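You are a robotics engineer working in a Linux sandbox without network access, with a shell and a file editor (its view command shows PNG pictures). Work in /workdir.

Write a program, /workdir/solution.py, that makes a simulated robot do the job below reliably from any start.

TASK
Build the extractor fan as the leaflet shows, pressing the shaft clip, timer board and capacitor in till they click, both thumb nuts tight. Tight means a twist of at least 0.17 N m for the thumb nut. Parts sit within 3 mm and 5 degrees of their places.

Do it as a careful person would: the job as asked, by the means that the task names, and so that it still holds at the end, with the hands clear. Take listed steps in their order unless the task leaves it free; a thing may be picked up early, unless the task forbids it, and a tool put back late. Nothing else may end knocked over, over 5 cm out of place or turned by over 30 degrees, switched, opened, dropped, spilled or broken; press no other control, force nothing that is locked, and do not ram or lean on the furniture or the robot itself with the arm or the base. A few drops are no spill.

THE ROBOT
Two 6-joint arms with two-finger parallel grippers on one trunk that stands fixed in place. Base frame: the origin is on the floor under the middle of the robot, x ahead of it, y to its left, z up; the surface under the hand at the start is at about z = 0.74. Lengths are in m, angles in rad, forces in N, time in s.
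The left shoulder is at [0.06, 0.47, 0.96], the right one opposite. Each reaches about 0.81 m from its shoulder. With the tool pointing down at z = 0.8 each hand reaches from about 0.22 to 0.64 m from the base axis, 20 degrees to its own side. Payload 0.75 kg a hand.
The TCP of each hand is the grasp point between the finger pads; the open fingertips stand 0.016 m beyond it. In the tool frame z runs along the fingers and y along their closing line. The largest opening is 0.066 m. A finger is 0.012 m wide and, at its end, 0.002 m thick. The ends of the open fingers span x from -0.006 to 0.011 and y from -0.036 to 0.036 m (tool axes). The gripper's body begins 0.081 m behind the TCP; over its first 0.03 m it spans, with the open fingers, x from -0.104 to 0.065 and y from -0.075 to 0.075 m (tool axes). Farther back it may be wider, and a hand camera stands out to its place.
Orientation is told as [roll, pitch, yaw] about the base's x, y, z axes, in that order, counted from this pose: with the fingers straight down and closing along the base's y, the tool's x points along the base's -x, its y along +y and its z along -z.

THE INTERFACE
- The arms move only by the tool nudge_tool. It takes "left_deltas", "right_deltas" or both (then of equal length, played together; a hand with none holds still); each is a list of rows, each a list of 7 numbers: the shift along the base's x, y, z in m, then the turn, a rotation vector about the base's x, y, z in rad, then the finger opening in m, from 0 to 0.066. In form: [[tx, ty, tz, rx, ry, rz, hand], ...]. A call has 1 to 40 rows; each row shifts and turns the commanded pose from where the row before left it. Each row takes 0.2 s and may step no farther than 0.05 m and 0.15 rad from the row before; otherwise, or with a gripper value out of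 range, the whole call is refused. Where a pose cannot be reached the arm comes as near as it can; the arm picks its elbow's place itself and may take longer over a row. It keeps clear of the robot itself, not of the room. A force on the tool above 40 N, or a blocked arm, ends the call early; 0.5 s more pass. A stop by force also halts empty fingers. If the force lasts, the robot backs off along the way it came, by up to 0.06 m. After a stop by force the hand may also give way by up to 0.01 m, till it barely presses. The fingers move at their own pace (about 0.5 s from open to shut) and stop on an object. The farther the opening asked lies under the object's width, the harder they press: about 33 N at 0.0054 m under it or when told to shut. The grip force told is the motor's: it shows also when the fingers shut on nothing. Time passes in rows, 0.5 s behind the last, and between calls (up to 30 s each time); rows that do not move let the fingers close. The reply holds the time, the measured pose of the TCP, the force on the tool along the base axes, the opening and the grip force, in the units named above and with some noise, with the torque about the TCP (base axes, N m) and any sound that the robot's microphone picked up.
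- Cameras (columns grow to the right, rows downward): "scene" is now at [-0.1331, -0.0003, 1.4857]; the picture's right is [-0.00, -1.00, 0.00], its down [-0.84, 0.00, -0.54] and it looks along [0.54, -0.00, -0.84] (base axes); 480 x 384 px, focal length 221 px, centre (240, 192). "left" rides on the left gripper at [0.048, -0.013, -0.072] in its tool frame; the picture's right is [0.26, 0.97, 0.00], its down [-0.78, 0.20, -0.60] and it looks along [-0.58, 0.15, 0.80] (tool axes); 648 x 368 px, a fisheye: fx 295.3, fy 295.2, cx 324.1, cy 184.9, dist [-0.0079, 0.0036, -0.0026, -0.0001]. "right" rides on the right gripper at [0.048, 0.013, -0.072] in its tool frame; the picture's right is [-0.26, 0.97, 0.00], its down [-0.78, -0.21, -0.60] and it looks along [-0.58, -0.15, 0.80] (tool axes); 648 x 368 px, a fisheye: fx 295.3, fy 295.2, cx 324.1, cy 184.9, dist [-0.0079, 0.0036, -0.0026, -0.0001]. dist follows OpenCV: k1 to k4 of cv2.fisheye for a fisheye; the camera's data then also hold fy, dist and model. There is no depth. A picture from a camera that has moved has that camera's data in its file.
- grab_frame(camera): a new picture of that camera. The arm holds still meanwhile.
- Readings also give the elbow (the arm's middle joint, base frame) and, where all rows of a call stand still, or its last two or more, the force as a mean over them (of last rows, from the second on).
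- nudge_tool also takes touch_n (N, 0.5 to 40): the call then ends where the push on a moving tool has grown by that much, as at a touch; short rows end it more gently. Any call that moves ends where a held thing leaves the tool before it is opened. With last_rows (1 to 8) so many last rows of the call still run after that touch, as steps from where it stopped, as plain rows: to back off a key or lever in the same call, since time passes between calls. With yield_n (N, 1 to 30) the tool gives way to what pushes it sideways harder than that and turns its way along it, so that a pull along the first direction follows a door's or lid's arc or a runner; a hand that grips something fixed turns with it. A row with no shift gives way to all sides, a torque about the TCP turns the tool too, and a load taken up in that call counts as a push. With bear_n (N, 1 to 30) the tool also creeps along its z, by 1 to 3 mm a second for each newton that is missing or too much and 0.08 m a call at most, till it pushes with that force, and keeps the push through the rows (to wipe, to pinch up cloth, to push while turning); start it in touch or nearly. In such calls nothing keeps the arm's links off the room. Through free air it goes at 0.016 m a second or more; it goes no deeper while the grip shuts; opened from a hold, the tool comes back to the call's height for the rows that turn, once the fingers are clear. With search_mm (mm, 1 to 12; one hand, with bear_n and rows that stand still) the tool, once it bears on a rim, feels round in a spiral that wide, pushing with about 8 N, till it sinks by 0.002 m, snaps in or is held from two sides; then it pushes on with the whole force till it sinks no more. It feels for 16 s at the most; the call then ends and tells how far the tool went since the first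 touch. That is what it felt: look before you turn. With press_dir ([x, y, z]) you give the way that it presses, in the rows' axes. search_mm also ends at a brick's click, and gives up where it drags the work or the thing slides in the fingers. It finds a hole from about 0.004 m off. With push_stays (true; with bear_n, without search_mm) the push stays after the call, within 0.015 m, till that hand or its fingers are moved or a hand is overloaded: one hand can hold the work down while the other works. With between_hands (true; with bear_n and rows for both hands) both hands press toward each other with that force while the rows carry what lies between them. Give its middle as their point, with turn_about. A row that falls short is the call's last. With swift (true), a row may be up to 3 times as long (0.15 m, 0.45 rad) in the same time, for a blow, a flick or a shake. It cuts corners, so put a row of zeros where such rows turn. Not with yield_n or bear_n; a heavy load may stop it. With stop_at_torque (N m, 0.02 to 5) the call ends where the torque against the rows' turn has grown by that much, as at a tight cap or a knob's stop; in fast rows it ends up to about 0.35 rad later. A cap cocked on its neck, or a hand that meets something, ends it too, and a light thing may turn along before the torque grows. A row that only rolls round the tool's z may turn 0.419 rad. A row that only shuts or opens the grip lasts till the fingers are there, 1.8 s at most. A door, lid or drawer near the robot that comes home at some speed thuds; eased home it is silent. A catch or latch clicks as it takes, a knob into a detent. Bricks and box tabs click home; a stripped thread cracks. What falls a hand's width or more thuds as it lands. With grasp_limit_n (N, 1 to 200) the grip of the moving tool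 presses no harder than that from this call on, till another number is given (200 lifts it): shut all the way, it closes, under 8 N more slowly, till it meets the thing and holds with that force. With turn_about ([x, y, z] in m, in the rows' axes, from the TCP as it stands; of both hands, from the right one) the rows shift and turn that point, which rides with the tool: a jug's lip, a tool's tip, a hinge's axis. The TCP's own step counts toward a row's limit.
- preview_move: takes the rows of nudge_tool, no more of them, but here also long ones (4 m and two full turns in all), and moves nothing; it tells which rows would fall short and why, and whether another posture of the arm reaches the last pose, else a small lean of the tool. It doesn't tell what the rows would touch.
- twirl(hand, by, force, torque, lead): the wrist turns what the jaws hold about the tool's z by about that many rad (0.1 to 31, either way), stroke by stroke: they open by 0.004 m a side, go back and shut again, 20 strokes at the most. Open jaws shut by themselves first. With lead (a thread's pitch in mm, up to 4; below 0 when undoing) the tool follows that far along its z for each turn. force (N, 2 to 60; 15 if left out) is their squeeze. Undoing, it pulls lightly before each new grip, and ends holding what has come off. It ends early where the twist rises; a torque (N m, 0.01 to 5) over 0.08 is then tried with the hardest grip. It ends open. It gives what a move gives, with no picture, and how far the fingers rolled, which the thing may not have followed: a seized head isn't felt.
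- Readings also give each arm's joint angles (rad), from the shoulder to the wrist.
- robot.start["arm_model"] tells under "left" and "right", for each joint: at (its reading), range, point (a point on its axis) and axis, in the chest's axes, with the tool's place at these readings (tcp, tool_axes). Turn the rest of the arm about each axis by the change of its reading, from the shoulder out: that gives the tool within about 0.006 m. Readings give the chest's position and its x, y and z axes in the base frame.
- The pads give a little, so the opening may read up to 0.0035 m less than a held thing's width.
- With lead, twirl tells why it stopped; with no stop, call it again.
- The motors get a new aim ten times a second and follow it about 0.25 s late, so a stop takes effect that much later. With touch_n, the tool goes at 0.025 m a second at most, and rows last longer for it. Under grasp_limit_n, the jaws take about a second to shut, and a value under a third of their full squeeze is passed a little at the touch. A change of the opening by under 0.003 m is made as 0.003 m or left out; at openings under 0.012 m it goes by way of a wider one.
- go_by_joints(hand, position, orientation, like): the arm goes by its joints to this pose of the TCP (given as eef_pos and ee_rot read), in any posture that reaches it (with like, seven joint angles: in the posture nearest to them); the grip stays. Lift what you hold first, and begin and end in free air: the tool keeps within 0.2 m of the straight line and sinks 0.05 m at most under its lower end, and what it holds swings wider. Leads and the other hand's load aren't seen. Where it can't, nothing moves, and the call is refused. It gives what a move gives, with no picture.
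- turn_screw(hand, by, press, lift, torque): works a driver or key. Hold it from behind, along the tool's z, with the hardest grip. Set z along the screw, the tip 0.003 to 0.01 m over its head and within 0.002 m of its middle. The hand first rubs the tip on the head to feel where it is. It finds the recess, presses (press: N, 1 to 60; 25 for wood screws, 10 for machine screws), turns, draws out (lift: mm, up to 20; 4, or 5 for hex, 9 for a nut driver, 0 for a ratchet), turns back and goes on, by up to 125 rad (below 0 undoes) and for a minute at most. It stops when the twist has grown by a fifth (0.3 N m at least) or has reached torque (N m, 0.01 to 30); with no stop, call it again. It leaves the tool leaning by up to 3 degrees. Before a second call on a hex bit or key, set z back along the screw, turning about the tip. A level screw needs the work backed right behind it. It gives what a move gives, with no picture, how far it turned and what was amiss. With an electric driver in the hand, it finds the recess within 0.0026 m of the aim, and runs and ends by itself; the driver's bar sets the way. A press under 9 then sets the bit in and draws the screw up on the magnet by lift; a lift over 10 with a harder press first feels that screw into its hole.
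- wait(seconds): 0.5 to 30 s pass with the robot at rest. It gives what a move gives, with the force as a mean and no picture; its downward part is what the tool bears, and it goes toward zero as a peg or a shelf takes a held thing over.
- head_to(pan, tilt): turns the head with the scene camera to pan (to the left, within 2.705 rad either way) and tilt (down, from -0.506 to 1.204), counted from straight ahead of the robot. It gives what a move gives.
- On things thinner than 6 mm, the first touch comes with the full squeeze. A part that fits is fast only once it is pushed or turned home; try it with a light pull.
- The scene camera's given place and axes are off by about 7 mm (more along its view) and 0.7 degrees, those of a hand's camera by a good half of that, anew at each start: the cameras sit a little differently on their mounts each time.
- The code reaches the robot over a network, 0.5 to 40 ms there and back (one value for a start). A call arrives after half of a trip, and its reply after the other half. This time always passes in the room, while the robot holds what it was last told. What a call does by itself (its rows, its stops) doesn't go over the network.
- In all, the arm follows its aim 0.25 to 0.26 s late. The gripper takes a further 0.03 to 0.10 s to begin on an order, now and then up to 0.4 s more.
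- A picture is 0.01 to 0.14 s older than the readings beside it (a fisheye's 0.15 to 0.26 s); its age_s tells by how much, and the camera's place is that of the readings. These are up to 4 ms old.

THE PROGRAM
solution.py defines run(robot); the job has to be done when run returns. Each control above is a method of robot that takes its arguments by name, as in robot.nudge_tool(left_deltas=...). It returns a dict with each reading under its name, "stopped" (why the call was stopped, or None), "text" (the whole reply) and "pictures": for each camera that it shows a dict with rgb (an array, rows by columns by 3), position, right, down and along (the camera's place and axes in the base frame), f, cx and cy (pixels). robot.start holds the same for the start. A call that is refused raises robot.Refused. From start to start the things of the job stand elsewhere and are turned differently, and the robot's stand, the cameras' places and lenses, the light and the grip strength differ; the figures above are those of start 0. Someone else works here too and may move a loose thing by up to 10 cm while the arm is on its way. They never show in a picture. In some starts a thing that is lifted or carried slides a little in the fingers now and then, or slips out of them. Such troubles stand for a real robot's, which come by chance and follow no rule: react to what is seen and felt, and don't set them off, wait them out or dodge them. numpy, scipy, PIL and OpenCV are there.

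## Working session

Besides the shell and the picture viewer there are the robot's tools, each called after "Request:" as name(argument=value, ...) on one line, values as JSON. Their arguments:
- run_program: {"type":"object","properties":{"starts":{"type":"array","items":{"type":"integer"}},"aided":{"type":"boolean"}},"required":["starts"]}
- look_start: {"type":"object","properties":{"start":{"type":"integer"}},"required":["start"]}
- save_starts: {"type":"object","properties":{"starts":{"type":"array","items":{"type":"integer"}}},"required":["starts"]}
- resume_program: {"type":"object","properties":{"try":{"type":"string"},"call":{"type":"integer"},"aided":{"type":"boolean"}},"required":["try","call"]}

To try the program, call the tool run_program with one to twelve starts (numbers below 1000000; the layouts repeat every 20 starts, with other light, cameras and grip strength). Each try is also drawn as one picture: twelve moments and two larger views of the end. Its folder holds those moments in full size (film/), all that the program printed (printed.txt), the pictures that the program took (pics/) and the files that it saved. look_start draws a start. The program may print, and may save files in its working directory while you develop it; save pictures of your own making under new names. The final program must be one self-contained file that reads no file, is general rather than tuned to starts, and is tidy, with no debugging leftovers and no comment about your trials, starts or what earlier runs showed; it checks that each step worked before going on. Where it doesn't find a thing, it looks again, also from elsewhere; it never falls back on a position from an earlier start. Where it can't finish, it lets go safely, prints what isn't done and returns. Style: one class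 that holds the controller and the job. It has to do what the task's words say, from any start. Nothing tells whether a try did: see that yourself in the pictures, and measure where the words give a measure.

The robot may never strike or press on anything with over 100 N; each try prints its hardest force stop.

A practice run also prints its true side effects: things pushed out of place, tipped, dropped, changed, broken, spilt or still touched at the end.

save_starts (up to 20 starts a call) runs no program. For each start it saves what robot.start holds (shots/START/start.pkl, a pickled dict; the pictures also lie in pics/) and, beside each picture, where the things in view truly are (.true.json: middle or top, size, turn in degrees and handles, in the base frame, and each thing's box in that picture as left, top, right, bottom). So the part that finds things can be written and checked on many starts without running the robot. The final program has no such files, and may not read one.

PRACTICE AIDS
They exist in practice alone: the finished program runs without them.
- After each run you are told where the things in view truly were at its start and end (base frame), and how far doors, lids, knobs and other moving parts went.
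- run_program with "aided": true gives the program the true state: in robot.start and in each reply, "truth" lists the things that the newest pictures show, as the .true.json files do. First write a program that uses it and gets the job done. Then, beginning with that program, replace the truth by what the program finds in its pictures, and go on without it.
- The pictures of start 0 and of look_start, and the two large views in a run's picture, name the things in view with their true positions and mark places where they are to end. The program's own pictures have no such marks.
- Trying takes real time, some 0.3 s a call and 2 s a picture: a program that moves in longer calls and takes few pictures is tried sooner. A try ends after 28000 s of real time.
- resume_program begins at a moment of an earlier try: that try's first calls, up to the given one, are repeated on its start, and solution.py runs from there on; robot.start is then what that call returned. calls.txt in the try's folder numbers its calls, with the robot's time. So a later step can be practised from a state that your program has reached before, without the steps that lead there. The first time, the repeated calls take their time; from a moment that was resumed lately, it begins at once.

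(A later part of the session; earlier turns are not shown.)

```bash
cd /workdir && ls && wc -l src/*.py solution.py
```

```text
a.txt
b.txt
build.py
cal12.pkl
cal16.pkl
cal17.pkl
cams1.pkl
cams2.pkl
cap_rows.pkl
ch1.py
core.py
dev
ds.py
dv.py
e1.py
e2.py
e3.py
e4.py
ed.py
hfit.py
lay.py
layouts.pkl
lib0.py
lint.py
mm.py
nuts.py
p1.py
p2.py
p3.py
p4.py
pfit.py
pics
plan_check.txt
r0.txt
rl.py
runs
shots
show.py
sm.py
solution.py
src
src_040
src_045
src_048
src_053
src_056
src_old1
st.sh
start0
t1.py
t10.py
t11.py
t12.py
t13.py
t14.py
t15.py
t16.py
t17.py
t18.py
t19.py
t2.py
t20.py
t21.py
t22.py
t23.py
t24.py
t25.py
t26.py
t27.py
t28.py
t29.py
t3.py
t30.py
t31.py
t32.py
t33.py
t33b.py
t34.py
t35.py
t36.py
t4.py
t40.py
t41.py
t42.py
t43.py
t44.py
t45.py
t46.py
t47.py
t48.py
t49.py
t5.py
t50.py
t51.py
t52.py
t53.py
t54.py
t55.py
t56.py
t57.py
t58.py
t59.py
t6.py
t60.py
t61.py
t62.py
t63.py
t64.py
t65.py
t66.py
t67.py
t68.py
t69.py
t7.py
t70.py
t71.py
t72.py
t8.py
t80.py
t81.py
t82.py
t83.py
t84.py
t85.py
t86.py
t9.py
t90.py
t91.py
t92.py
t93.py
t94.py
t95.py
t96.py
t97.py
t98.py
trk0.py
truth.py
tv.py
vis0.py
   230 src/a_geom.py
   183 src/b_shapes.py
   191 src/c_fit.py
   157 src/cc_parts.py
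   281 src/d_robot.py
   232 src/dd_survey.py
   194 src/de_plan.py
   230 src/e_handle.py
   315 src/f_job.py
  2125 solution.py
  4138 total
```

```bash
cd /workdir && cat src/f_job.py
```

```text
    # ------------------------------------------------------------ the job

    def place_housing(self):
        """Brings the housing to where the hands get at all its seats."""
        for _ in range(3):
            stand, in_way = self.choose_stand()
            if stand is self.where["housing"]:
                return
            for name in in_way:
                self.put_aside(name, stand, SHAPES["housing"]["solids"])
            self.set_down(self.bring("housing", stand, False), stand)
            self.housing_moves += 1
            for hand in HANDS:
                self.study_housing(hand, SIDES[:5])
            if not any(s["stand"] == self.housing_moves for s in self.sightings):
                raise self.Lost("housing")
            self.weed_sightings()
            if np.isfinite(self.judge_stand(self.where["housing"])[0]):
                return
        raise self.Failed("the housing could not be brought within reach")

    def preview_seat(self, hand, grip):
        """Measures the housing from where the hand will be with the cover, which then hides it."""
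        tool = self.options(hand, "cover", self.seat("cover"), self.maps("cover"), [grip], 8.0)[1][0]
        if not self.spot_housing(self.look_from(hand, within_reach(hand, raised(tool, 45))), (4, 4, 1, 0.3, 0.3, 2)):
            raise self.Lost("housing")

    def insert(self, hand, name):
        """Lowers the held part into its seat, feeling round if it lands on the edge; gives the tool's pose there."""
        point, entry, inside, _ = SEATS[name]
        turn = inv(self.seat(name)) @ self.posed(hand, self.seat(name))

        def target(height, shift=np.zeros(3)):
            return pose(shift + (0, 0, height)) @ self.seat(name) @ turn @ inv(self.held[hand][1])

        def align(sigma, shift):
            view = self.look(hand)
            self.check_hold(hand, view)
            if name != "cover" and not self.spot_housing(view, sigma):
                raise self.Lost("housing")
            self.settle(hand, target(entry + 12, shift), 1.0, 2)
            for slack in (0.4, 1.0, 1.8):
                if self.settle(hand, target(entry + 4, shift), slack, 5, self.held[hand][1][:3, 3]):
                    break

        self.park(OTHER[hand])
        self.travel(hand, within_reach(hand, target(max(entry + 24, 76 - point[2]))))
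        align((4, 4, 1, 0.3, 0.3, 2), PECKS[0])
        self.clicked = False
        for shift in PECKS:
            align((1, 1, 0.5, 0.2, 0.2, 0.5), shift)
            if norm((self.tool(hand) - target(0, shift))[:2, 3]) > 3:
                raise self.Failed(f"the hand does not get over the seat of the {name}")
            gap = self.lower(hand, target(-2, shift)) - 2
            if gap > inside - 0.5:
                gap = self.bear(hand, target(0, shift), 10)
            self.note("inserted", name, shift, gap)
            if gap < inside or self.clicked:
                return target(0, shift)
            self.move(hand, target(entry + 8, shift), 2)
        raise self.Failed(f"the {name} does not go into its seat")

    def hover(self, name, ways):
        """Brings a hand over the best of these ways to touch a fitted part; gives that hand and the tool's pose."""
        costs = self.rate_touches(self.where["housing"], margins(self.heights(name) - LEEWAY), ways)
        if not np.isfinite(np.min(costs)):
            raise self.Failed(f"no hand gets at the {name} to press it in")
        side, way = divmod(np.argmin(costs), len(ways))
        hand, (tool, opening, _) = HANDS[side], ways[way]
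        above = within_reach(hand, raised(self.where["housing"] @ tool, max(30, 105 - tool[2, 3])))
        if not self.spot_housing(self.look_from(hand, above), (4, 4, 1, 0.3, 0.3, 3)):
            raise self.Lost("housing")
        self.grip(hand, opening, 200)
        return hand, self.where["housing"] @ tool

    def look_back(self, hand):
        """Lifts the empty hand clear of the fan, opens it and takes a picture."""
        tool = self.tool(hand)
        if tool[2, 3] < TABLE + 105:
            self.move(hand, within_reach(hand, raised(tool, TABLE + 110 - tool[2, 3])), 10)
        self.grip(hand, OPEN)
        return self.look(hand)

    def level_mount(self, hand):
        """Presses the mount down by its wall, where it stands highest, till it is level; gives the last hand used."""
        for _ in range(5):
            view = self.look_back(hand)
            self.spot_housing(view, (3, 3, 1, 0.3, 0.3, 2))
            found = self.match(view, "mount", self.seat("mount"), (1, 1, 1.5, 5, 5, 1))
            error = inv(self.seat("mount")) @ found["place"]
            self.note("level", "mount", found)
            if found["match"] < 0.35 or (tilt_of(error) < 0.026 and error[2, 3] < 1):
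                break
            hand, tool = self.hover("mount", levellers(np.arctan2(-error[1, 2], -error[0, 2])))
            self.move(hand, raised(tool, 30), 12)
            if self.settle(hand, raised(tool, 16), 0.6, 4) or self.settle(hand, raised(tool, 16), 2.0, 4):
                self.move(hand, raised(tool, 3.5), 4)
                self.settle(hand, raised(tool, 3.5), 0.8, 2)
                self.grip(hand, 0, HANDLING["mount"][2])
                self.bear(hand, tool, SEATS["mount"][3])
                self.note("tamped", "mount", self.gap(hand, tool), self.width(hand))
            self.let_go(hand)
        return hand

    def tamp(self, name):
        """Presses on a part with the fingertips till it clicks."""
        hand, tool = self.hover(name, tampers(name))
        self.settle(hand, raised(tool, 9), 0.5)
        self.lower(hand, raised(tool, -2), 4, 3)
        self.bear(hand, tool, 31)
        self.note("tamped", name, self.gap(hand, tool), self.clicked)
        self.let_go(hand)

    def is_seated(self, hand, name):
        """Looks at a part that has been let go, from elsewhere too if need be; tells whether it is in its seat."""
        place, height = self.where[name], SEATS[name][1] if name in CLICKING else 4
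        doubt, in_place = 1 + abs(place[2, 3] - self.seat(name)[2, 3]) / 2, False
        for turn in (None, 0.0, 1.2, -1.2):
            tool = None if turn is None else self.vantage(hand, place[:3, 3], turn, 0, 170)
            view = self.look_back(hand) if tool is None else self.look_from(hand, tool)
            in_place |= name == "cover" or self.spot_housing(view, (3, 3, 1, 0.3, 0.3, 2))
            self.where[name] = min(self.where[name], place, key=lambda p: norm((p - self.seat(name))[:3, 3]))
            if self.spot(view, name, (1.5, 1.5, doubt, 1.5, 1.5, 1.5), 0.3):
                error = inv(self.seat(name)) @ self.where[name]
                self.note("seated", name, error[:3, 3], np.degrees(tilt_of(error)))
                if norm(error[:2, 3]) < 4 and -4 < error[2, 3] < height and tilt_of(error) < 0.12:
                    return True
        if not in_place:
            raise self.Lost("housing")
        return False

    def put_in(self, name):
        """Fetches a part, puts it into its seat and presses on it; gives the hand that did it."""
        hand = next((h for h in HANDS if self.held[h]), None) or self.bring(name, self.seat(name), True)
        tool = self.insert(hand, name)
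        if self.bear(hand, tool, SEATS[name][3]) > 2.5 and name not in ("mount", *NUTS):
            self.bear(hand, tool, 26)
        self.note("pressed", name, self.gap(hand, tool), self.clicked)
        self.release(hand)
        self.fitted.append(name)
        return self.level_mount(hand) if name == "mount" else hand

    def install(self, name):
        """Fits a part, and fits it anew if it does not sit right or does not click when it should."""
        for _ in range(3):
            hand = nearest_hand(self.where[name][:3, 3]) if name in self.fitted else self.put_in(name)
            done = self.is_seated(hand, name)
            if name in CLICKING:
                for _ in range(2):
                    if done and not self.clicked:
                        self.tamp(name)
                done = self.clicked
            if done:
                return
            self.note("NOT SEATED", name)
            if not self.turned.get(name):
                self.fitted.remove(name)
            if name in MARKS:
                self.orient([], name)
            if name == "cover":
                self.put_aside(name, self.where["housing"], SHAPES["housing"]["solids"])
        raise self.Failed(f"the {name} does not click" if name in CLICKING else f"the {name} is not in its seat")

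    def brace(self, name):
        """Holds the fan by the other stud, softly if a nut is on that; gives the hand that is to turn this nut."""
        costs = self.brace_costs(name, self.where["housing"], self.maps(*NUTS))
        tools = self.where["housing"] @ braces(name)
        if not np.isfinite(costs.min()):
            raise self.Failed(f"the hands don't get at {name} together")
        side, way = divmod(costs.argmin(), len(tools))
        hand = HANDS[1 - side]
        view = self.look_from(hand, within_reach(hand, raised(tools[way], 30)))
        if not self.spot_housing(view, (4, 4, 3, 0.3, 0.3, 2)):
            raise self.Lost("housing")
        tool = self.where["housing"] @ braces(name)[way]
        self.opening[hand] = 38.0
        self.settle(hand, raised(tool, 15), 0.8, 4)
        self.settle(hand, tool, 0.8, 4)
        self.grip(hand, 0, 4 if set(NUTS) <= set(self.fitted) else 200)
        self.bear(hand, tool, 6)
        self.note("brace", hand, costs.min(), lean_of(tool), self.width(hand), self.tool(hand)[:3, 3] - tool[:3, 3])
        self.press(hand, self.tool(hand), 9)
        return OTHER[hand]

    def roll(self, hand, point, start, end, learn=False):
        """Rolls the upright tool about a point from one spin to another; tells whether nothing stopped it."""
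        spins = np.linspace(start, end, 2 + int(abs(end - start) / 0.14))[1:]
        return self.drive(hand, self.course(hand, [upright(hand, point, spin) for spin in spins]), learn=learn)

    def sight_nut(self, hand, name):
        """Looks at the cover from above a nut; gives the point at which the tool takes the nut."""
        point = apply(self.where["housing"], SEATS[name][0])
        inward = self.where["housing"][:2, 3] - point[:2]
        spin = np.clip(wrap(np.arctan2(inward[1], inward[0]) - bearing(hand, point)), -STROKE, STROKE)
        self.opening[hand] = OPEN
        self.travel(hand, upright(hand, point + 55 * UP, spin))
        if not self.spot_housing(self.look(hand), (4, 4, 3, 0.3, 0.3, 1.5)):
            raise self.Lost("housing")
        self.opening[hand] = ROUND_NUT
        self.roll(hand, point + 45 * UP, spin, STROKE + 0.5, True)
        return apply(self.where["housing"], SEATS[name][0]) + 17 * UP

    def stroke(self, hand, name, point, idle):
        """Turns a nut till the wrist is at its end, the twist at its goal or the fingers slip; gives the top twist."""
        spin, peak, twists = STROKE, 0.0, self.twists[name]
        while spin > 0.01 - STROKE:
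            step = min(1.1 if self.turned[name] < RUN_DOWN else 0.15 if twists or peak > 0.12 else 0.3, spin + STROKE)
            if not self.roll(hand, point, spin, spin - step) or self.width(hand) < 20.3:
                return max(peak, SNUG)
            spin, self.turned[name] = spin - step, self.turned[name] + step
            twist, drift = self.reading[hand + "_torque"][2] - idle, norm((self.tool(hand)[:3, 3] - point)[:2])
            peak = max(peak, twist)
            self.note("turn", name, self.turned[name], spin, twist, self.width(hand), self.tool(hand)[:3, 3] - point, self.reading[OTHER[hand] + "_mean force"], self.reading[hand + "_mean force"])
            if peak > twist_goal(len(twists)) or peak > max(twist + 0.08, SNUG) or drift > (3.5 if peak > SNUG else 5):
                break
        return peak

    def is_tight(self, name):
        """Whether the last firm stroke on a nut reached its goal."""
        twists = self.twists[name]
        return bool(twists) and twists[-1] > twist_goal(len(twists) - 1)

    def screw(self, hand, name):
        """Turns a nut till it is tight or the fingers keep slipping; takes it higher up if they rub on the cover."""
        point = middle = self.sight_nut(hand, name)
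        self.roll(hand, point + 18 * UP, STROKE + 0.5, STROKE)
        idle, slips = np.mean([self.call("wait", seconds=0.5)[hand + "_torque"][2] for _ in range(8)]), 0
        while self.turned[name] < 70 and slips < 4:
            self.settle(hand, upright(hand, middle, STROKE), 0.6, 4)
            if self.grip(hand, 0, 200) < 19:
                self.note("slipped", self.width(hand))
                return
            twist = self.stroke(hand, name, point, idle)
            slips += twist >= SNUG
            if twist < SNUG:
                middle = np.r_[(apply(self.tool(hand), (0, 0, 8)) + middle)[:2] / 2, point[2]]
            elif self.turned[name] < RUN_DOWN:
                point, middle = point + 1.5 * UP, middle + 1.5 * UP
            else:
                self.twists[name].append(twist)
                self.note("firm", name, np.array(self.twists[name]))
            if self.is_tight(name):
                return
            self.grip(hand, ROUND_NUT)
            self.move(hand, raised(self.tool(hand), 9), 3)
            self.roll(hand, middle + 9 * UP, wrap(heading_of(self.tool(hand)) - bearing(hand, point)), STROKE, True)

    def fasten(self, name):
        """Puts a thumb nut on its stud and screws it tight while the other hand holds the fan."""
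        for _ in range(4):
            self.install(name)
            hand = self.brace(name)
            try:
                self.screw(hand, name)
            finally:
                for each in (hand, OTHER[hand]):
                    self.let_go(each, 14)
                self.where[name] = self.seat(name)
            self.note("tightened", name, np.array(self.twists[name]), max(self.twists[name], default=0))
            if self.is_tight(name):
                return

    def check_nuts(self):
        for name in NUTS:
            if max(self.twists[name], default=0) < TIGHT:
                raise self.Failed(f"{name} did not take a twist of {TIGHT} N m")

    def pursue(self, step, *arguments):
        """Does a step; looks for whatever goes astray in it and goes on."""
        for _ in range(14):
            try:
                return step(*arguments)
            except self.Lost as lost:
                self.note("LOST", lost.args[0])
                self.find_again(lost.args[0])
        raise self.Failed("things keep going astray")

    def persist(self, *step):
        """Does a step, and begins it anew with free hands if it fails."""
        for _ in range(2):
            try:
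                return self.pursue(*step)
            except self.Failed:
                self.note("ANEW", __import__("traceback").format_exc()[-200:])
                self.withdraw()
        return self.pursue(*step)

    def withdraw(self):
        """Puts down what is still held and takes both hands away."""
        for hand in sorted(HANDS, key=lambda each: bool(self.held[each])):
            try:
                if self.held[hand]:
                    self.put_back(hand)
                elif not self.opening[hand]:
                    self.let_go(hand)
                self.park(hand)
            except Exception as reason:
                print(f"The {hand} hand could not withdraw: {reason}")

    def build(self):
        """Does the leaflet's steps in their order; after one that fails it only lets go and tells what is left."""
        steps = [("finding the parts", self.find_parts), ("placing the housing", self.place_housing),
                 *[(f"fitting the {name}", self.fasten if name in NUTS else self.install, name) for name in SEATS],
                 ("getting both nuts tight", self.check_nuts)]
        for number, (_, *step) in enumerate(steps):
            try:
                self.persist(*step)
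            except Exception as reason:
                self.note("STOP", __import__("traceback").format_exc())
                print(f"Stopped: {reason}. Not done: {', '.join(label for label, *_ in steps[number:])}.")
                break
        else:
            print("The fan is built.")
        self.withdraw()
```

```bash
cd /workdir && cat src/d_robot.py src/e_handle.py
```

```text
class FanBuilder:
    """Drives both arms, keeps track of the parts and builds the fan."""

    class Failed(Exception):
        """A step did not work."""

    class Lost(Failed):
        """The named thing is not where it should be."""

    def __init__(self, robot):
        self.robot = robot
        self.reading = dict(robot.start)
        self.chain = {hand: self.read_chain(hand) for hand in HANDS}
        self.zero = {hand: np.zeros(6) for hand in HANDS}
        self.mount = {hand: self.read_mount(hand) for hand in HANDS}
        self.mount_error = {hand: np.zeros(6) for hand in HANDS}
        self.aim = {hand: pose(self.read_pose(hand)[:3, 3]) @ TOOL_DOWN for hand in HANDS}
        self.opening = {hand: OPEN for hand in HANDS}
        self.lag = {hand: np.array([[0, -6, 2, 0, -20, 0], [5.5, 13, 7, 2.5, 2.5, 5]]).T / 1000 for hand in HANDS}
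        self.lag_doubt = {hand: np.tile(np.diag([0.01, 0.003]) ** 2, (6, 1, 1)) for hand in HANDS}
        self.sightings = []
        self.housing_moves = 0
        self.clicked = False
        self.where = {}
        self.fitted = []
        self.tipped = {"capacitor"}
        self.turned = dict.fromkeys(NUTS, 0.0)
        self.twists = {name: [] for name in NUTS}
        self.held = dict.fromkeys(HANDS)
        self.taken = dict.fromkeys(HANDS)
        self.source = dict.fromkeys(HANDS)
#INIT

    # ------------------------------------------------------------ kinematics

    def read_chain(self, hand):
        arm = self.reading["arm_model"][hand]
        chest = np.eye(4)
        chest[:3, :3] = np.transpose(self.reading["chest axes"])
        chest[:3, 3] = np.multiply(self.reading["chest position"], 1000)
        tool = pose(np.multiply(arm["tcp"], 1000), Rotation.from_matrix(np.transpose(arm["tool_axes"])).as_rotvec())
        axes = np.array(arm["axis"])[JOINTS] @ chest[:3, :3].T
        return {"at": np.array(arm["at"])[JOINTS], "range": np.array(arm["range"])[JOINTS], "tool": chest @ tool,
                "points": apply(chest, np.array(arm["point"])[JOINTS] * 1000),
                "axes": axes / norm(axes, axis=1)[:, None]}

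    def read_pose(self, hand):
        turn = Rotation.from_euler("xyz", self.reading[hand + "_ee_rot"]).as_rotvec()
        return pose(np.multiply(self.reading[hand + "_eef_pos"], 1000), turn) @ TOOL_DOWN

    def read_mount(self, hand):
        picture = self.reading["pictures"][hand]
        turn = Rotation.from_matrix(np.transpose([picture[key] for key in ("right", "down", "along")])).as_rotvec()
        return inv(self.read_pose(hand)) @ pose(np.multiply(picture["position"], 1000), turn)

    def forward(self, hand, joints):
        """The tool pose at these joint angles, and its Jacobian."""
        chain = self.chain[hand]
        moved, points, axes = np.eye(4), np.empty((6, 3)), np.empty((6, 3))
        for i, angle in enumerate(joints - chain["at"]):
            points[i], axes[i] = apply(moved, chain["points"][i]), moved[:3, :3] @ chain["axes"][i]
            step = pose(turn=axes[i] * angle)
            step[:3, 3] = points[i] - step[:3, :3] @ points[i]
            moved = step @ moved
        tool = moved @ chain["tool"]
        return tool, np.vstack([np.cross(axes, tool[:3, 3] - points).T, axes.T])

    def solve(self, hand, target, joints):
        """Joint angles near the given ones for a tool pose, and by how much they miss it."""
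        weights = np.array([1, 1, 1, 200, 200, 200])
        low, high = self.chain[hand]["range"].T
        for _ in range(30):
            tool, jacobian = self.forward(hand, joints)
            miss = np.r_[target[:3, 3] - tool[:3, 3], cv2.Rodrigues(target[:3, :3] @ tool[:3, :3].T)[0][:, 0]] * weights
            if norm(miss) < 0.02:
                break
            jacobian = jacobian * weights[:, None]
            step = np.linalg.solve(jacobian.T @ jacobian + 20 * np.eye(6), jacobian.T @ miss)
            joints = np.clip(joints + step * min(1, 0.4 / np.abs(step).max()), low + 0.01, high - 0.01)
        return joints, norm(miss)

    def joints(self, hand):
        """The joint angles as the motors tell them."""
        return self.solve(hand, self.read_pose(hand), np.array(self.reading[hand + "_joint angles"])[JOINTS])[0]

    def tool(self, hand):
        """Where the tool truly is."""
        return self.forward(hand, self.joints(hand) + self.zero[hand])[0]

    def width(self, hand):
        return self.reading[hand + "_width"] * 1000

    # ------------------------------------------------------------ motion

    def call(self, control, **arguments):
        try:
            reply = getattr(self.robot, control)(**arguments)
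        except self.robot.Refused as refusal:
            raise self.Failed(f"{control} was refused: {refusal}") from refusal
        self.reading.update(reply)
        self.clicked |= any(text.startswith("heard") and "snap" in text for text in reply["text"].split("\n"))
        return reply

    def resync(self, hand):
        """Takes up the commanded pose again after the robot has changed it by itself."""
        self.aim[hand] = self.forward(hand, self.joints(hand) + self.lag[hand][:, 0])[0]
        self.lag_doubt[hand][:, 0, 0] += 0.02 ** 2

    def send(self, hand, aims, **options):
        """Commands these poses one after the other; tells whether all of them were played."""
        rows, last = [], self.aim[hand]
        for aim in aims:
            shift, turn = (aim[:3, 3] - last[:3, 3]) / 1000, turn_of(aim @ inv(last))
            pieces = int(max(norm(shift) / 0.049, norm(turn) / 0.148)) + 1
            rows += [[*map(float, np.r_[shift, turn] / pieces), self.opening[hand] / 1000]] * pieces
            last = aim
        self.aim[hand] = last
        rows += [[0.0] * 6 + [self.opening[hand] / 1000]] * 2
        for first in range(0, len(rows), 40):
            reply = self.call("nudge_tool", **{hand + "_deltas": rows[first:first + 40]}, **options)
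            if reply["stopped"] or "out of reach" in reply["text"]:
                for each in HANDS:
                    self.resync(each)
                if self.held[hand] and "left the tool" in str(reply["stopped"]):
                    self.lose(hand)
                return False
        return True

    def drive(self, hand, course, loads=None, learn=True):
        """Follows true joint angles, leading each joint by its sag and friction and by the load it is to exert."""
        start = last = self.joints(hand) + self.zero[hand]
        side, aims = np.zeros(6), []
        for i, joints in enumerate(course):
            side = np.clip(side + (joints - last) / 0.0012, -1, 1)
            asked = joints - self.zero[hand] + self.lag[hand][:, 0] + self.lag[hand][:, 1] * side
            if loads is not None:
                asked = asked + self.forward(hand, joints)[1].T @ loads[i] / STIFFNESS
            aims.append(self.forward(hand, asked)[0])
            last = joints
        done = self.send(hand, aims)
        if done and learn:
            self.learn_lag(hand, asked, side, self.joints(hand) + self.zero[hand] - start)
        return done

    def learn_lag(self, hand, asked, side, travel):
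        """A Kalman step on each joint's sag and friction."""
        behind = asked - self.joints(hand)
        for i in range(6):
            doubt = self.lag_doubt[hand][i]
            doubt += np.diag([0.0007 ** 2 + (0.012 * norm(travel[:3])) ** 2, 0.0003 ** 2])
            way = side[i] if abs(side[i]) == 1 else np.sign(travel[i]) * (abs(travel[i]) > 0.004)
            if way:
                row = np.array([1, way])
                gain = doubt @ row / (row @ doubt @ row + 0.002 ** 2)
                self.lag[hand][i] += gain * (behind[i] - row @ self.lag[hand][i])
                self.lag[hand][i, 1] = np.clip(self.lag[hand][i, 1], 0.001, 0.04)
                doubt -= np.outer(gain, row @ doubt)

    def course(self, hand, targets):
        joints, course = self.joints(hand) + self.zero[hand], []
        for target in targets:
            joints = self.solve(hand, target, joints)[0]
            course.append(joints)
        return course

    def move(self, hand, target, pace=25.0, learn=True):
        """A straight move at so many mm a row."""
        return self.drive(hand, self.course(hand, straight(self.tool(hand), target, pace)), learn=learn)

    def settle(self, hand, target, slack=0.5, tries=6, point=(0, 0, TIP)):
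        """Corrects till the given point of the tool is within slack of where the target pose puts it."""
        for _ in range(tries):
            tool = self.tool(hand)
            miss = apply(target, point) - apply(tool, point)
            if norm(miss * (1, 1, 0.6)) < slack and norm(turn_of(target @ inv(tool))) < 0.012 + 0.01 * slack:
                return True
            self.move(hand, target)
        return False

    def travel(self, hand, target, gap=25.0):
        """Goes up, across by the joints and down to the target, clear of everything known."""
        heights, skin = widened(self.heights(), 14), np.vstack([finger_skin(self.opening[hand])[::3], HAND_SKIN])
        if self.held[hand]:
            name, hold = self.held[hand]
            skin = np.vstack([skin, apply(hold, footprint(name))])
        for _ in range(3):
            start = self.tool(hand)
            begin, end = postures(hand, np.array([within_reach(hand, start), within_reach(hand, target)]))[0]
            count = int(max(norm(target[:3, 3] - start[:3, 3]) / 30, np.abs(end - begin).max() / 0.11)) + 2
            across = [self.forward(hand, joints)[0] for joints in np.linspace(begin, end, count)]
            level = max(tool[2, 3] + gap - headroom(heights, apply(tool, skin)) for tool in across)
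            across = [within_reach(hand, raised(tool, max(level, z) - tool[2, 3]))
                      for tool, z in zip(across, np.linspace(start[2, 3], target[2, 3], count))]
            if self.drive(hand, self.course(hand, straight(start, across[0], 15) + across[1:]
                                            + straight(across[-1], target, 15))):
                return
        raise self.Failed("the arm did not get through")

    def press(self, hand, target, force, rows=3, before=0.0):
        """Aims at the target and bears down on what is in the way, from one force to another."""
        joints = self.course(hand, [target])[0]
        loads = [np.array([0, 0, -f, 0, 0, 0]) for f in np.linspace(before, force, rows + 1)[1:]]
        return self.drive(hand, [joints] * rows, loads, learn=False)

    def grip(self, hand, opening, force=None):
        self.opening[hand] = float(np.clip(opening, 0, OPEN))
        self.send(hand, [self.aim[hand]], **({} if force is None else {"grasp_limit_n": force}))
        return self.width(hand)

    # ------------------------------------------------------------ seeing and calibrating

    def look(self, hand):
        picture = self.call("grab_frame", camera=hand)["pictures"][hand]
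        view = {"hand": hand, "rgb": picture["rgb"], "features": features(picture["rgb"]), "joints": self.joints(hand),
                "lens": (picture["f"], picture["fy"], picture["cx"], picture["cy"], *picture["dist"]),
                "fingers": fingers(self.width(hand)), "width": self.width(hand)}
        view["tints"], view["shown"] = tints(self.locate_view(view))
        return view

    def camera(self, hand, joints, zero, error):
        tool = self.forward(hand, joints + zero)[0]
        return tool, tool @ pose(error[:3]) @ self.mount[hand] @ pose(turn=error[3:])

    def locate_view(self, view):
        hand = view["hand"]
        view["tool"], view["camera"] = self.camera(hand, view["joints"], self.zero[hand], self.mount_error[hand])
        return view

    def sight_housing(self, view, sigma, tries):
        """Measures the camera against the housing and keeps that for the calibration."""
        axes = pose(self.where["housing"][:3, 3] + (0, 0, 50))
        found = fit(view, SHAPES["housing"], self.where["housing"], sigma, axes, tries=tries)
        if found["match"] < 0.5 or found["found"] < 70:
            return
        spread = inv(found["information"] * 2 + np.diag([0.01] * 3 + [100] * 3))
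        spread += np.diag([0.15] * 3 + [0.001] * 3) ** 2
        self.sightings.append({"hand": view["hand"], "joints": view["joints"], "stand": self.housing_moves,
                               "seen": inv(view["camera"]) @ found["place"], "root": np.linalg.cholesky(inv(spread)).T})
        self.calibrate()

    def calibrate(self):
        """Finds the joints' zeros, the cameras' seats and the housing's places that fit all sightings."""
        stands = sorted({s["stand"] for s in self.sightings})
        spread = np.tile([0.02, 0.006, 0.006, 0.035, 0.03, 0.04, 2.5, 2.5, 2.5, 0.006, 0.006, 0.006], 2)
        guess = [np.r_[self.zero[hand], self.mount_error[hand]] for hand in HANDS]
        for stand in stands:
            s = next(s for s in self.sightings if s["stand"] == stand)
            hand = s["hand"]
            place = self.camera(hand, s["joints"], self.zero[hand], self.mount_error[hand])[1] @ s["seen"]
            guess.append([place[0, 3], place[1, 3], yaw_of(place)])

        def misses(x):
            out = [x[:24] / spread]
            for s in self.sightings:
                own = x[12 * HANDS.index(s["hand"]):][:12]
                seen = self.camera(s["hand"], s["joints"], own[:6], own[6:])[1] @ s["seen"]
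                true = flat(*x[24 + 3 * stands.index(s["stand"]):][:3])
                shift = apply(seen, (0, 0, 50)) - apply(true, (0, 0, 50))
                out.append(s["root"] @ np.r_[shift, cv2.Rodrigues(seen[:3, :3] @ true[:3, :3].T)[0][:, 0]])
            return np.concatenate(out)

        scale = np.r_[spread, [5, 5, 0.05] * len(stands)]
        x = least_squares(misses, np.concatenate(guess), x_scale=scale, loss="soft_l1", f_scale=2, max_nfev=15).x
        for i, hand in enumerate(HANDS):
            self.zero[hand], self.mount_error[hand] = x[12 * i:12 * i + 6], x[12 * i + 6:12 * i + 12]
        self.put("housing", flat(*x[-3:]))
        return norm(misses(x)[24:].reshape(-1, 6), axis=1)

    def weed_sightings(self):
        """Drops the sightings that don't agree with the others."""
        while self.sightings:
            errors = self.calibrate()
            worst = self.sightings[errors.argmax()]
            alike = sum(s["hand"] == worst["hand"] and s["stand"] == worst["stand"] for s in self.sightings)
            if errors.max() < 7 or alike < 4:
                self.note("calibrated", errors, *[np.r_[self.zero[h] * 1000, self.mount_error[h][:3]] for h in HANDS])
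                return
            del self.sightings[errors.argmax()]


    # ------------------------------------------------------------ keeping track

    def blockers(self, view, *without):
        if "cover" in without and "cover" in self.fitted:
            without = set(without) | {"housing", *self.fitted} - set(NUTS)
        things = [(place, SHAPES[kind_of(name)]["solids"]) for name, place in self.where.items()
                  if name not in without and norm(place[:2, 3] - view["camera"][:2, 3]) < 350]
        held = self.held[view["hand"]]
        if held and held[0] not in without:
            things.append((view["tool"] @ held[1], SHAPES[kind_of(held[0])]["solids"]))
        return things

    def seat(self, name):
        """Where a part belongs; one that goes onto another goes where the top of that was seen."""
        point = np.array(SEATS[name][0], float)
        point[2] -= min(self.turned.get(name, 0) * PITCH / (2 * np.pi), THREAD)
        base = {"impeller": "motor", "clip": "impeller", "filter": "ring"}.get(name)
        if base in self.fitted:
            point[:2] = apply(inv(self.where["housing"]) @ self.where[base], (0, 0, footprint(base)[:, 2].max()))[:2]
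        return self.where["housing"] @ pose(point)

    def put(self, name, place):
        """Notes where a part is; what is fitted goes along with the housing."""
        if name == "housing" and name in self.where:
            for other in self.fitted:
                self.where[other] = place @ inv(self.where[name]) @ self.where[other]
        self.where[name] = place

    def spot(self, view, name, sigma, least=0.4):
        """Measures a part that lies near its known place; tells whether it is there."""
        found = self.match(view, name, self.where[name], sigma)
        self.note("spot", name, found)
        if found["match"] > least:
            self.put(name, found["place"])
        return found["match"] > least

    def spot_housing(self, view, sigma):
        """Measures the housing, by its cover once that is on; tells whether it is there."""
        name = "cover" if "cover" in self.fitted else "housing"
        found = self.match(view, name, self.where[name], sigma)
        if found["match"] < 0.72:
            wider = self.match(view, name, self.where[name], (6, 6, 3, 0.8, 0.8, 3), 2000)
            found = wider if wider["match"] > max(found["match"] + 0.05, 0.5) else found
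        self.note("spot", name, found)
        if found["match"] > 0.4:
            self.put("housing", found["place"] @ inv(self.where[name]) @ self.where["housing"])
        return found["match"] > 0.4

    def lose(self, hand):
        """Notes that a part has left the hand."""
        name, hold = self.held[hand]
        self.where[name], self.held[hand] = flat(*(self.tool(hand) @ hold)[:2, 3]), None
        if kind_of(name) in ROLLING:
            self.tipped.add(name)
        raise self.Lost(name)

    def fit_hold(self, view, hold, sigma, tries=600):
        """Measures the part in the fingers, near a supposed hold."""
        name, tool = self.held[view["hand"]][0], view["tool"]
        pads = tool @ pose((2, 0, 9))
        found = fit(view, self.shape(name), tool @ hold, sigma, pads, self.blockers(view, name), tries)
        return {**found, "hold": inv(tool) @ found["place"]}

    def check_hold(self, hand, view):
        """Measures how the part lies in the fingers: about as it was taken, unless two pictures show that it slid."""
        name = self.held[hand][0]
        width, play = HANDLING[kind_of(name)][0], np.array(PLAY.get(name, FIRM), float)
        found = self.fit_hold(view, self.taken[hand], play)
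        slid = self.fit_hold(view, self.taken[hand], play + SLIDE, 3000)
        self.note("hold", name, found, "slid", slid)
        if slid["match"] > max(0.5, found["match"] + 0.15) and slid["found"] > 1.2 * found["found"] + 4:
            self.move(hand, within_reach(hand, raised(view["tool"], 30)), 8)
            view = self.look(hand)
            found, slid = (self.fit_hold(view, hold, play) for hold in (self.taken[hand], slid["hold"]))
            self.note("hold again", name, found, "slid", slid)
            if slid["match"] > max(0.45, found["match"] + 0.1) and slid["found"] > 1.15 * found["found"] + 2:
                found, self.taken[hand] = slid, slid["hold"]
                self.note("SLID", name)
        if self.width(hand) < width / 3 and (width > 5 or found["match"] < 0.4):
            self.lose(hand)
        if found["match"] > 0.3:
            self.held[hand] = name, found["hold"]

    # ------------------------------------------------------------ handling

    def park(self, hand):
        target = tool_at((300, 540 if hand == "left" else -540, 960), 0)
        if norm(self.tool(hand)[:3, 3] - target[:3, 3]) > 40:
            self.travel(hand, target)

    def load(self, hand):
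        return self.reading[hand + "_mean force"][2]

    def gap(self, hand, target):
        return self.tool(hand)[2, 3] - target[2, 3]

    def lower(self, hand, target, force=5.0, step=4.0):
        """Goes down toward the target till something bears that force; tells how far above it the tool stays."""
        free, gaps = self.load(hand), [np.inf, np.inf, self.gap(hand, target)]
        while gaps[-1] > 0.3 and gaps[-3] - gaps[-1] > 0.3 and self.load(hand) - free < force:
            self.move(hand, raised(target, max(gaps[-1] - step, -1)), 1.5, learn=False)
            gaps.append(self.gap(hand, target))
            self.note("lower", self.tool(hand)[:3, 3] - target[:3, 3], self.reading[hand + "_mean force"])
        return gaps[-1]

    def bear(self, hand, target, force):
        """Presses down ever harder, following what gives way, till a click; tells how far above the target it ends."""
        level, gap = 0.0, self.gap(hand, target)
        for _ in range(12):
            if self.clicked or gap < -4:
                break
            before, level, last = level, min(level + 6, force), gap
            self.press(hand, raised(target, gap), level, 3, before)
            gap = self.gap(hand, target)
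            self.note("bear", level, self.tool(hand)[:3, 3] - target[:3, 3], self.reading[hand + "_mean force"])
            if before == force and last - gap < 0.3:
                break
        if level:
            self.press(hand, self.tool(hand), 1, 2, level)
        return gap

    def pick(self, hand, name, grip):
        """Takes a part, looking at it on the way, and lifts it a little; one that lies askew is squared up gently."""
        tool = self.options(hand, name, self.where[name], self.maps(name), [grip])[1][0]
        hold = inv(tool) @ self.where[name]
        rise = apply(self.where[name], footprint(name))[:, 2].max() + 6 - apply(tool, (7, 0, TIP))[2]
        slant = 1.3 if name in STANDING else 0.3
        view = self.look_from(hand, within_reach(hand, raised(tool, rise + 18)))
        if not self.spot(view, name, (6, 6, 1, slant, slant, 4)):
            raise self.Lost(name)
        self.grip(hand, grip[1] + 14, 200)
        self.settle(hand, raised(self.where[name] @ inv(hold), rise), 1.0, 3)
        if not self.spot(self.look(hand), name, (1.5, 1.5, 1, 0.3, 0.3, 1), 0.3):
            raise self.Lost(name)
        tool = self.where[name] @ inv(hold)
        self.move(hand, raised(tool, 3), 6)
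        self.settle(hand, tool, 0.6, 4)
        if 0.3 < abs(hold[1, 2]) < 0.95:
            self.grip(hand, 0, 7)
        if 0.3 < abs(hold[1, 2]) < 0.6:
            hold = pose((2, 0, 10), np.cross(hold[:3, 2], hold[:3, 2] * (1.1, 0, 1.1))) @ pose((-2, 0, -10)) @ hold
        self.grip(hand, 0, HANDLING[kind_of(name)][2])
        self.source[hand] = self.tool(hand)
        offset = twist_of(inv(self.source[hand]) @ tool) * (1, 0, 1, 0, 1, 0)
        self.taken[hand] = pose(offset[:3], offset[3:]) @ hold
        self.held[hand] = name, self.taken[hand]
        del self.where[name]
        self.note("grip", name, self.width(hand), self.reading[hand + "_finger_force"], twist_of(inv(tool) @ self.tool(hand)))
        self.move(hand, within_reach(hand, raised(self.tool(hand), 30)), 6)
        self.check_hold(hand, self.look(hand))

    def let_go(self, hand, room=9.0):
        self.grip(hand, self.width(hand) + room)
        self.move(hand, within_reach(hand, raised(self.tool(hand), 35)), 8)

    def release(self, hand):
        name, hold = self.held[hand]
        self.where[name], self.held[hand] = self.tool(hand) @ hold, None
        self.let_go(hand)

    def actual_grasp(self, hand):
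        return inv(self.held[hand][1]), self.width(hand), 0.0

    def posed(self, hand, place):
        """The best of the like places for the part in the hand; None if the hand gets at none of them."""
        name, hold = self.held[hand]
        cost, tool = self.options(hand, name, place, margins(self.heights() - LEEWAY), [self.actual_grasp(hand)], 8.0)
        if np.isfinite(cost[0]):
            return tool[0] @ hold
        self.note("no clear pose", name)
        return place if name in STANDING else None

    def set_down(self, hand, place=None):
        """Puts the held part on the table: at this place if the hand gets there, else at a free one or at its last."""
        name = self.held[hand][0]
        place = None if place is None else self.posed(hand, place)
        if place is None:
            rest = self.best_rest(name, self.heights(), [self.actual_grasp(hand)], [hand])
            place = None if rest is None else self.posed(hand, rest)
        if place is None:
            self.put_back(hand)
            raise self.Lost(name)
        self.travel(hand, within_reach(hand, raised(place, 24) @ inv(self.held[hand][1])))
        self.check_hold(hand, self.look(hand))
        tool = place @ inv(self.held[hand][1])
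        self.settle(hand, raised(tool, 4), 1.0, 3)
        self.lower(hand, raised(tool, -3), 7 if name == "housing" else 3, 3)
        self.release(hand)
        self.where[name] = place

    def put_back(self, hand):
        """Returns the held part to where it was taken."""
        tool = self.source[hand]
        self.travel(hand, within_reach(hand, raised(tool, 40)))
        self.settle(hand, raised(tool, 25), 0.6, 4)
        self.lower(hand, raised(tool, -2), 7 if self.held[hand][0] == "housing" else 3, 3)
        self.release(hand)

    def make_way(self, name):
        """Moves a neighbour aside if no hand gets at the part otherwise."""
        place = self.where[name]
        if np.isfinite(self.rate(name, place, self.maps(name)).min()):
            return
        for other in sorted(self.where, key=lambda n: norm(self.where[n][:2, 3] - place[:2, 3])):
            if other not in (name, "housing", "holder", *STANDING, *self.fitted) \
                    and np.isfinite(self.rate(name, place, self.maps(name, other)).min()):
                return self.put_aside(other, flat(*place[:2, 3]), [drum(170, 0, 5)])

    def put_aside(self, name, place, solids):
        """Moves a part off the ground that these solids cover."""
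        rest = self.best_rest(name, np.maximum(self.heights(name), relief([(place, solids)])))
        if rest is None:
            raise self.Failed(f"there is no room to put the {name} aside")
        self.set_down(self.bring(name, rest, False), rest)

    def bring(self, name, goal, seated):
        """Takes a part, regrasping it as needed, till a hand holds it in a way fit for the goal; gives that hand."""
        for _ in range(8):
            if name in self.tipped and name not in MARKS:
                self.inspect(name)
            self.make_way(name)
            hand, grip, place, final = self.route(name, goal, seated)
            if final and name == "cover" and seated:
                self.preview_seat(hand, grip)
            self.pick(hand, name, grip)
            if final and self.posed(hand, goal) is not None:
                return hand
            self.set_down(hand, None if final else place)
        raise self.Failed(f"the {name} could not be brought near")
```

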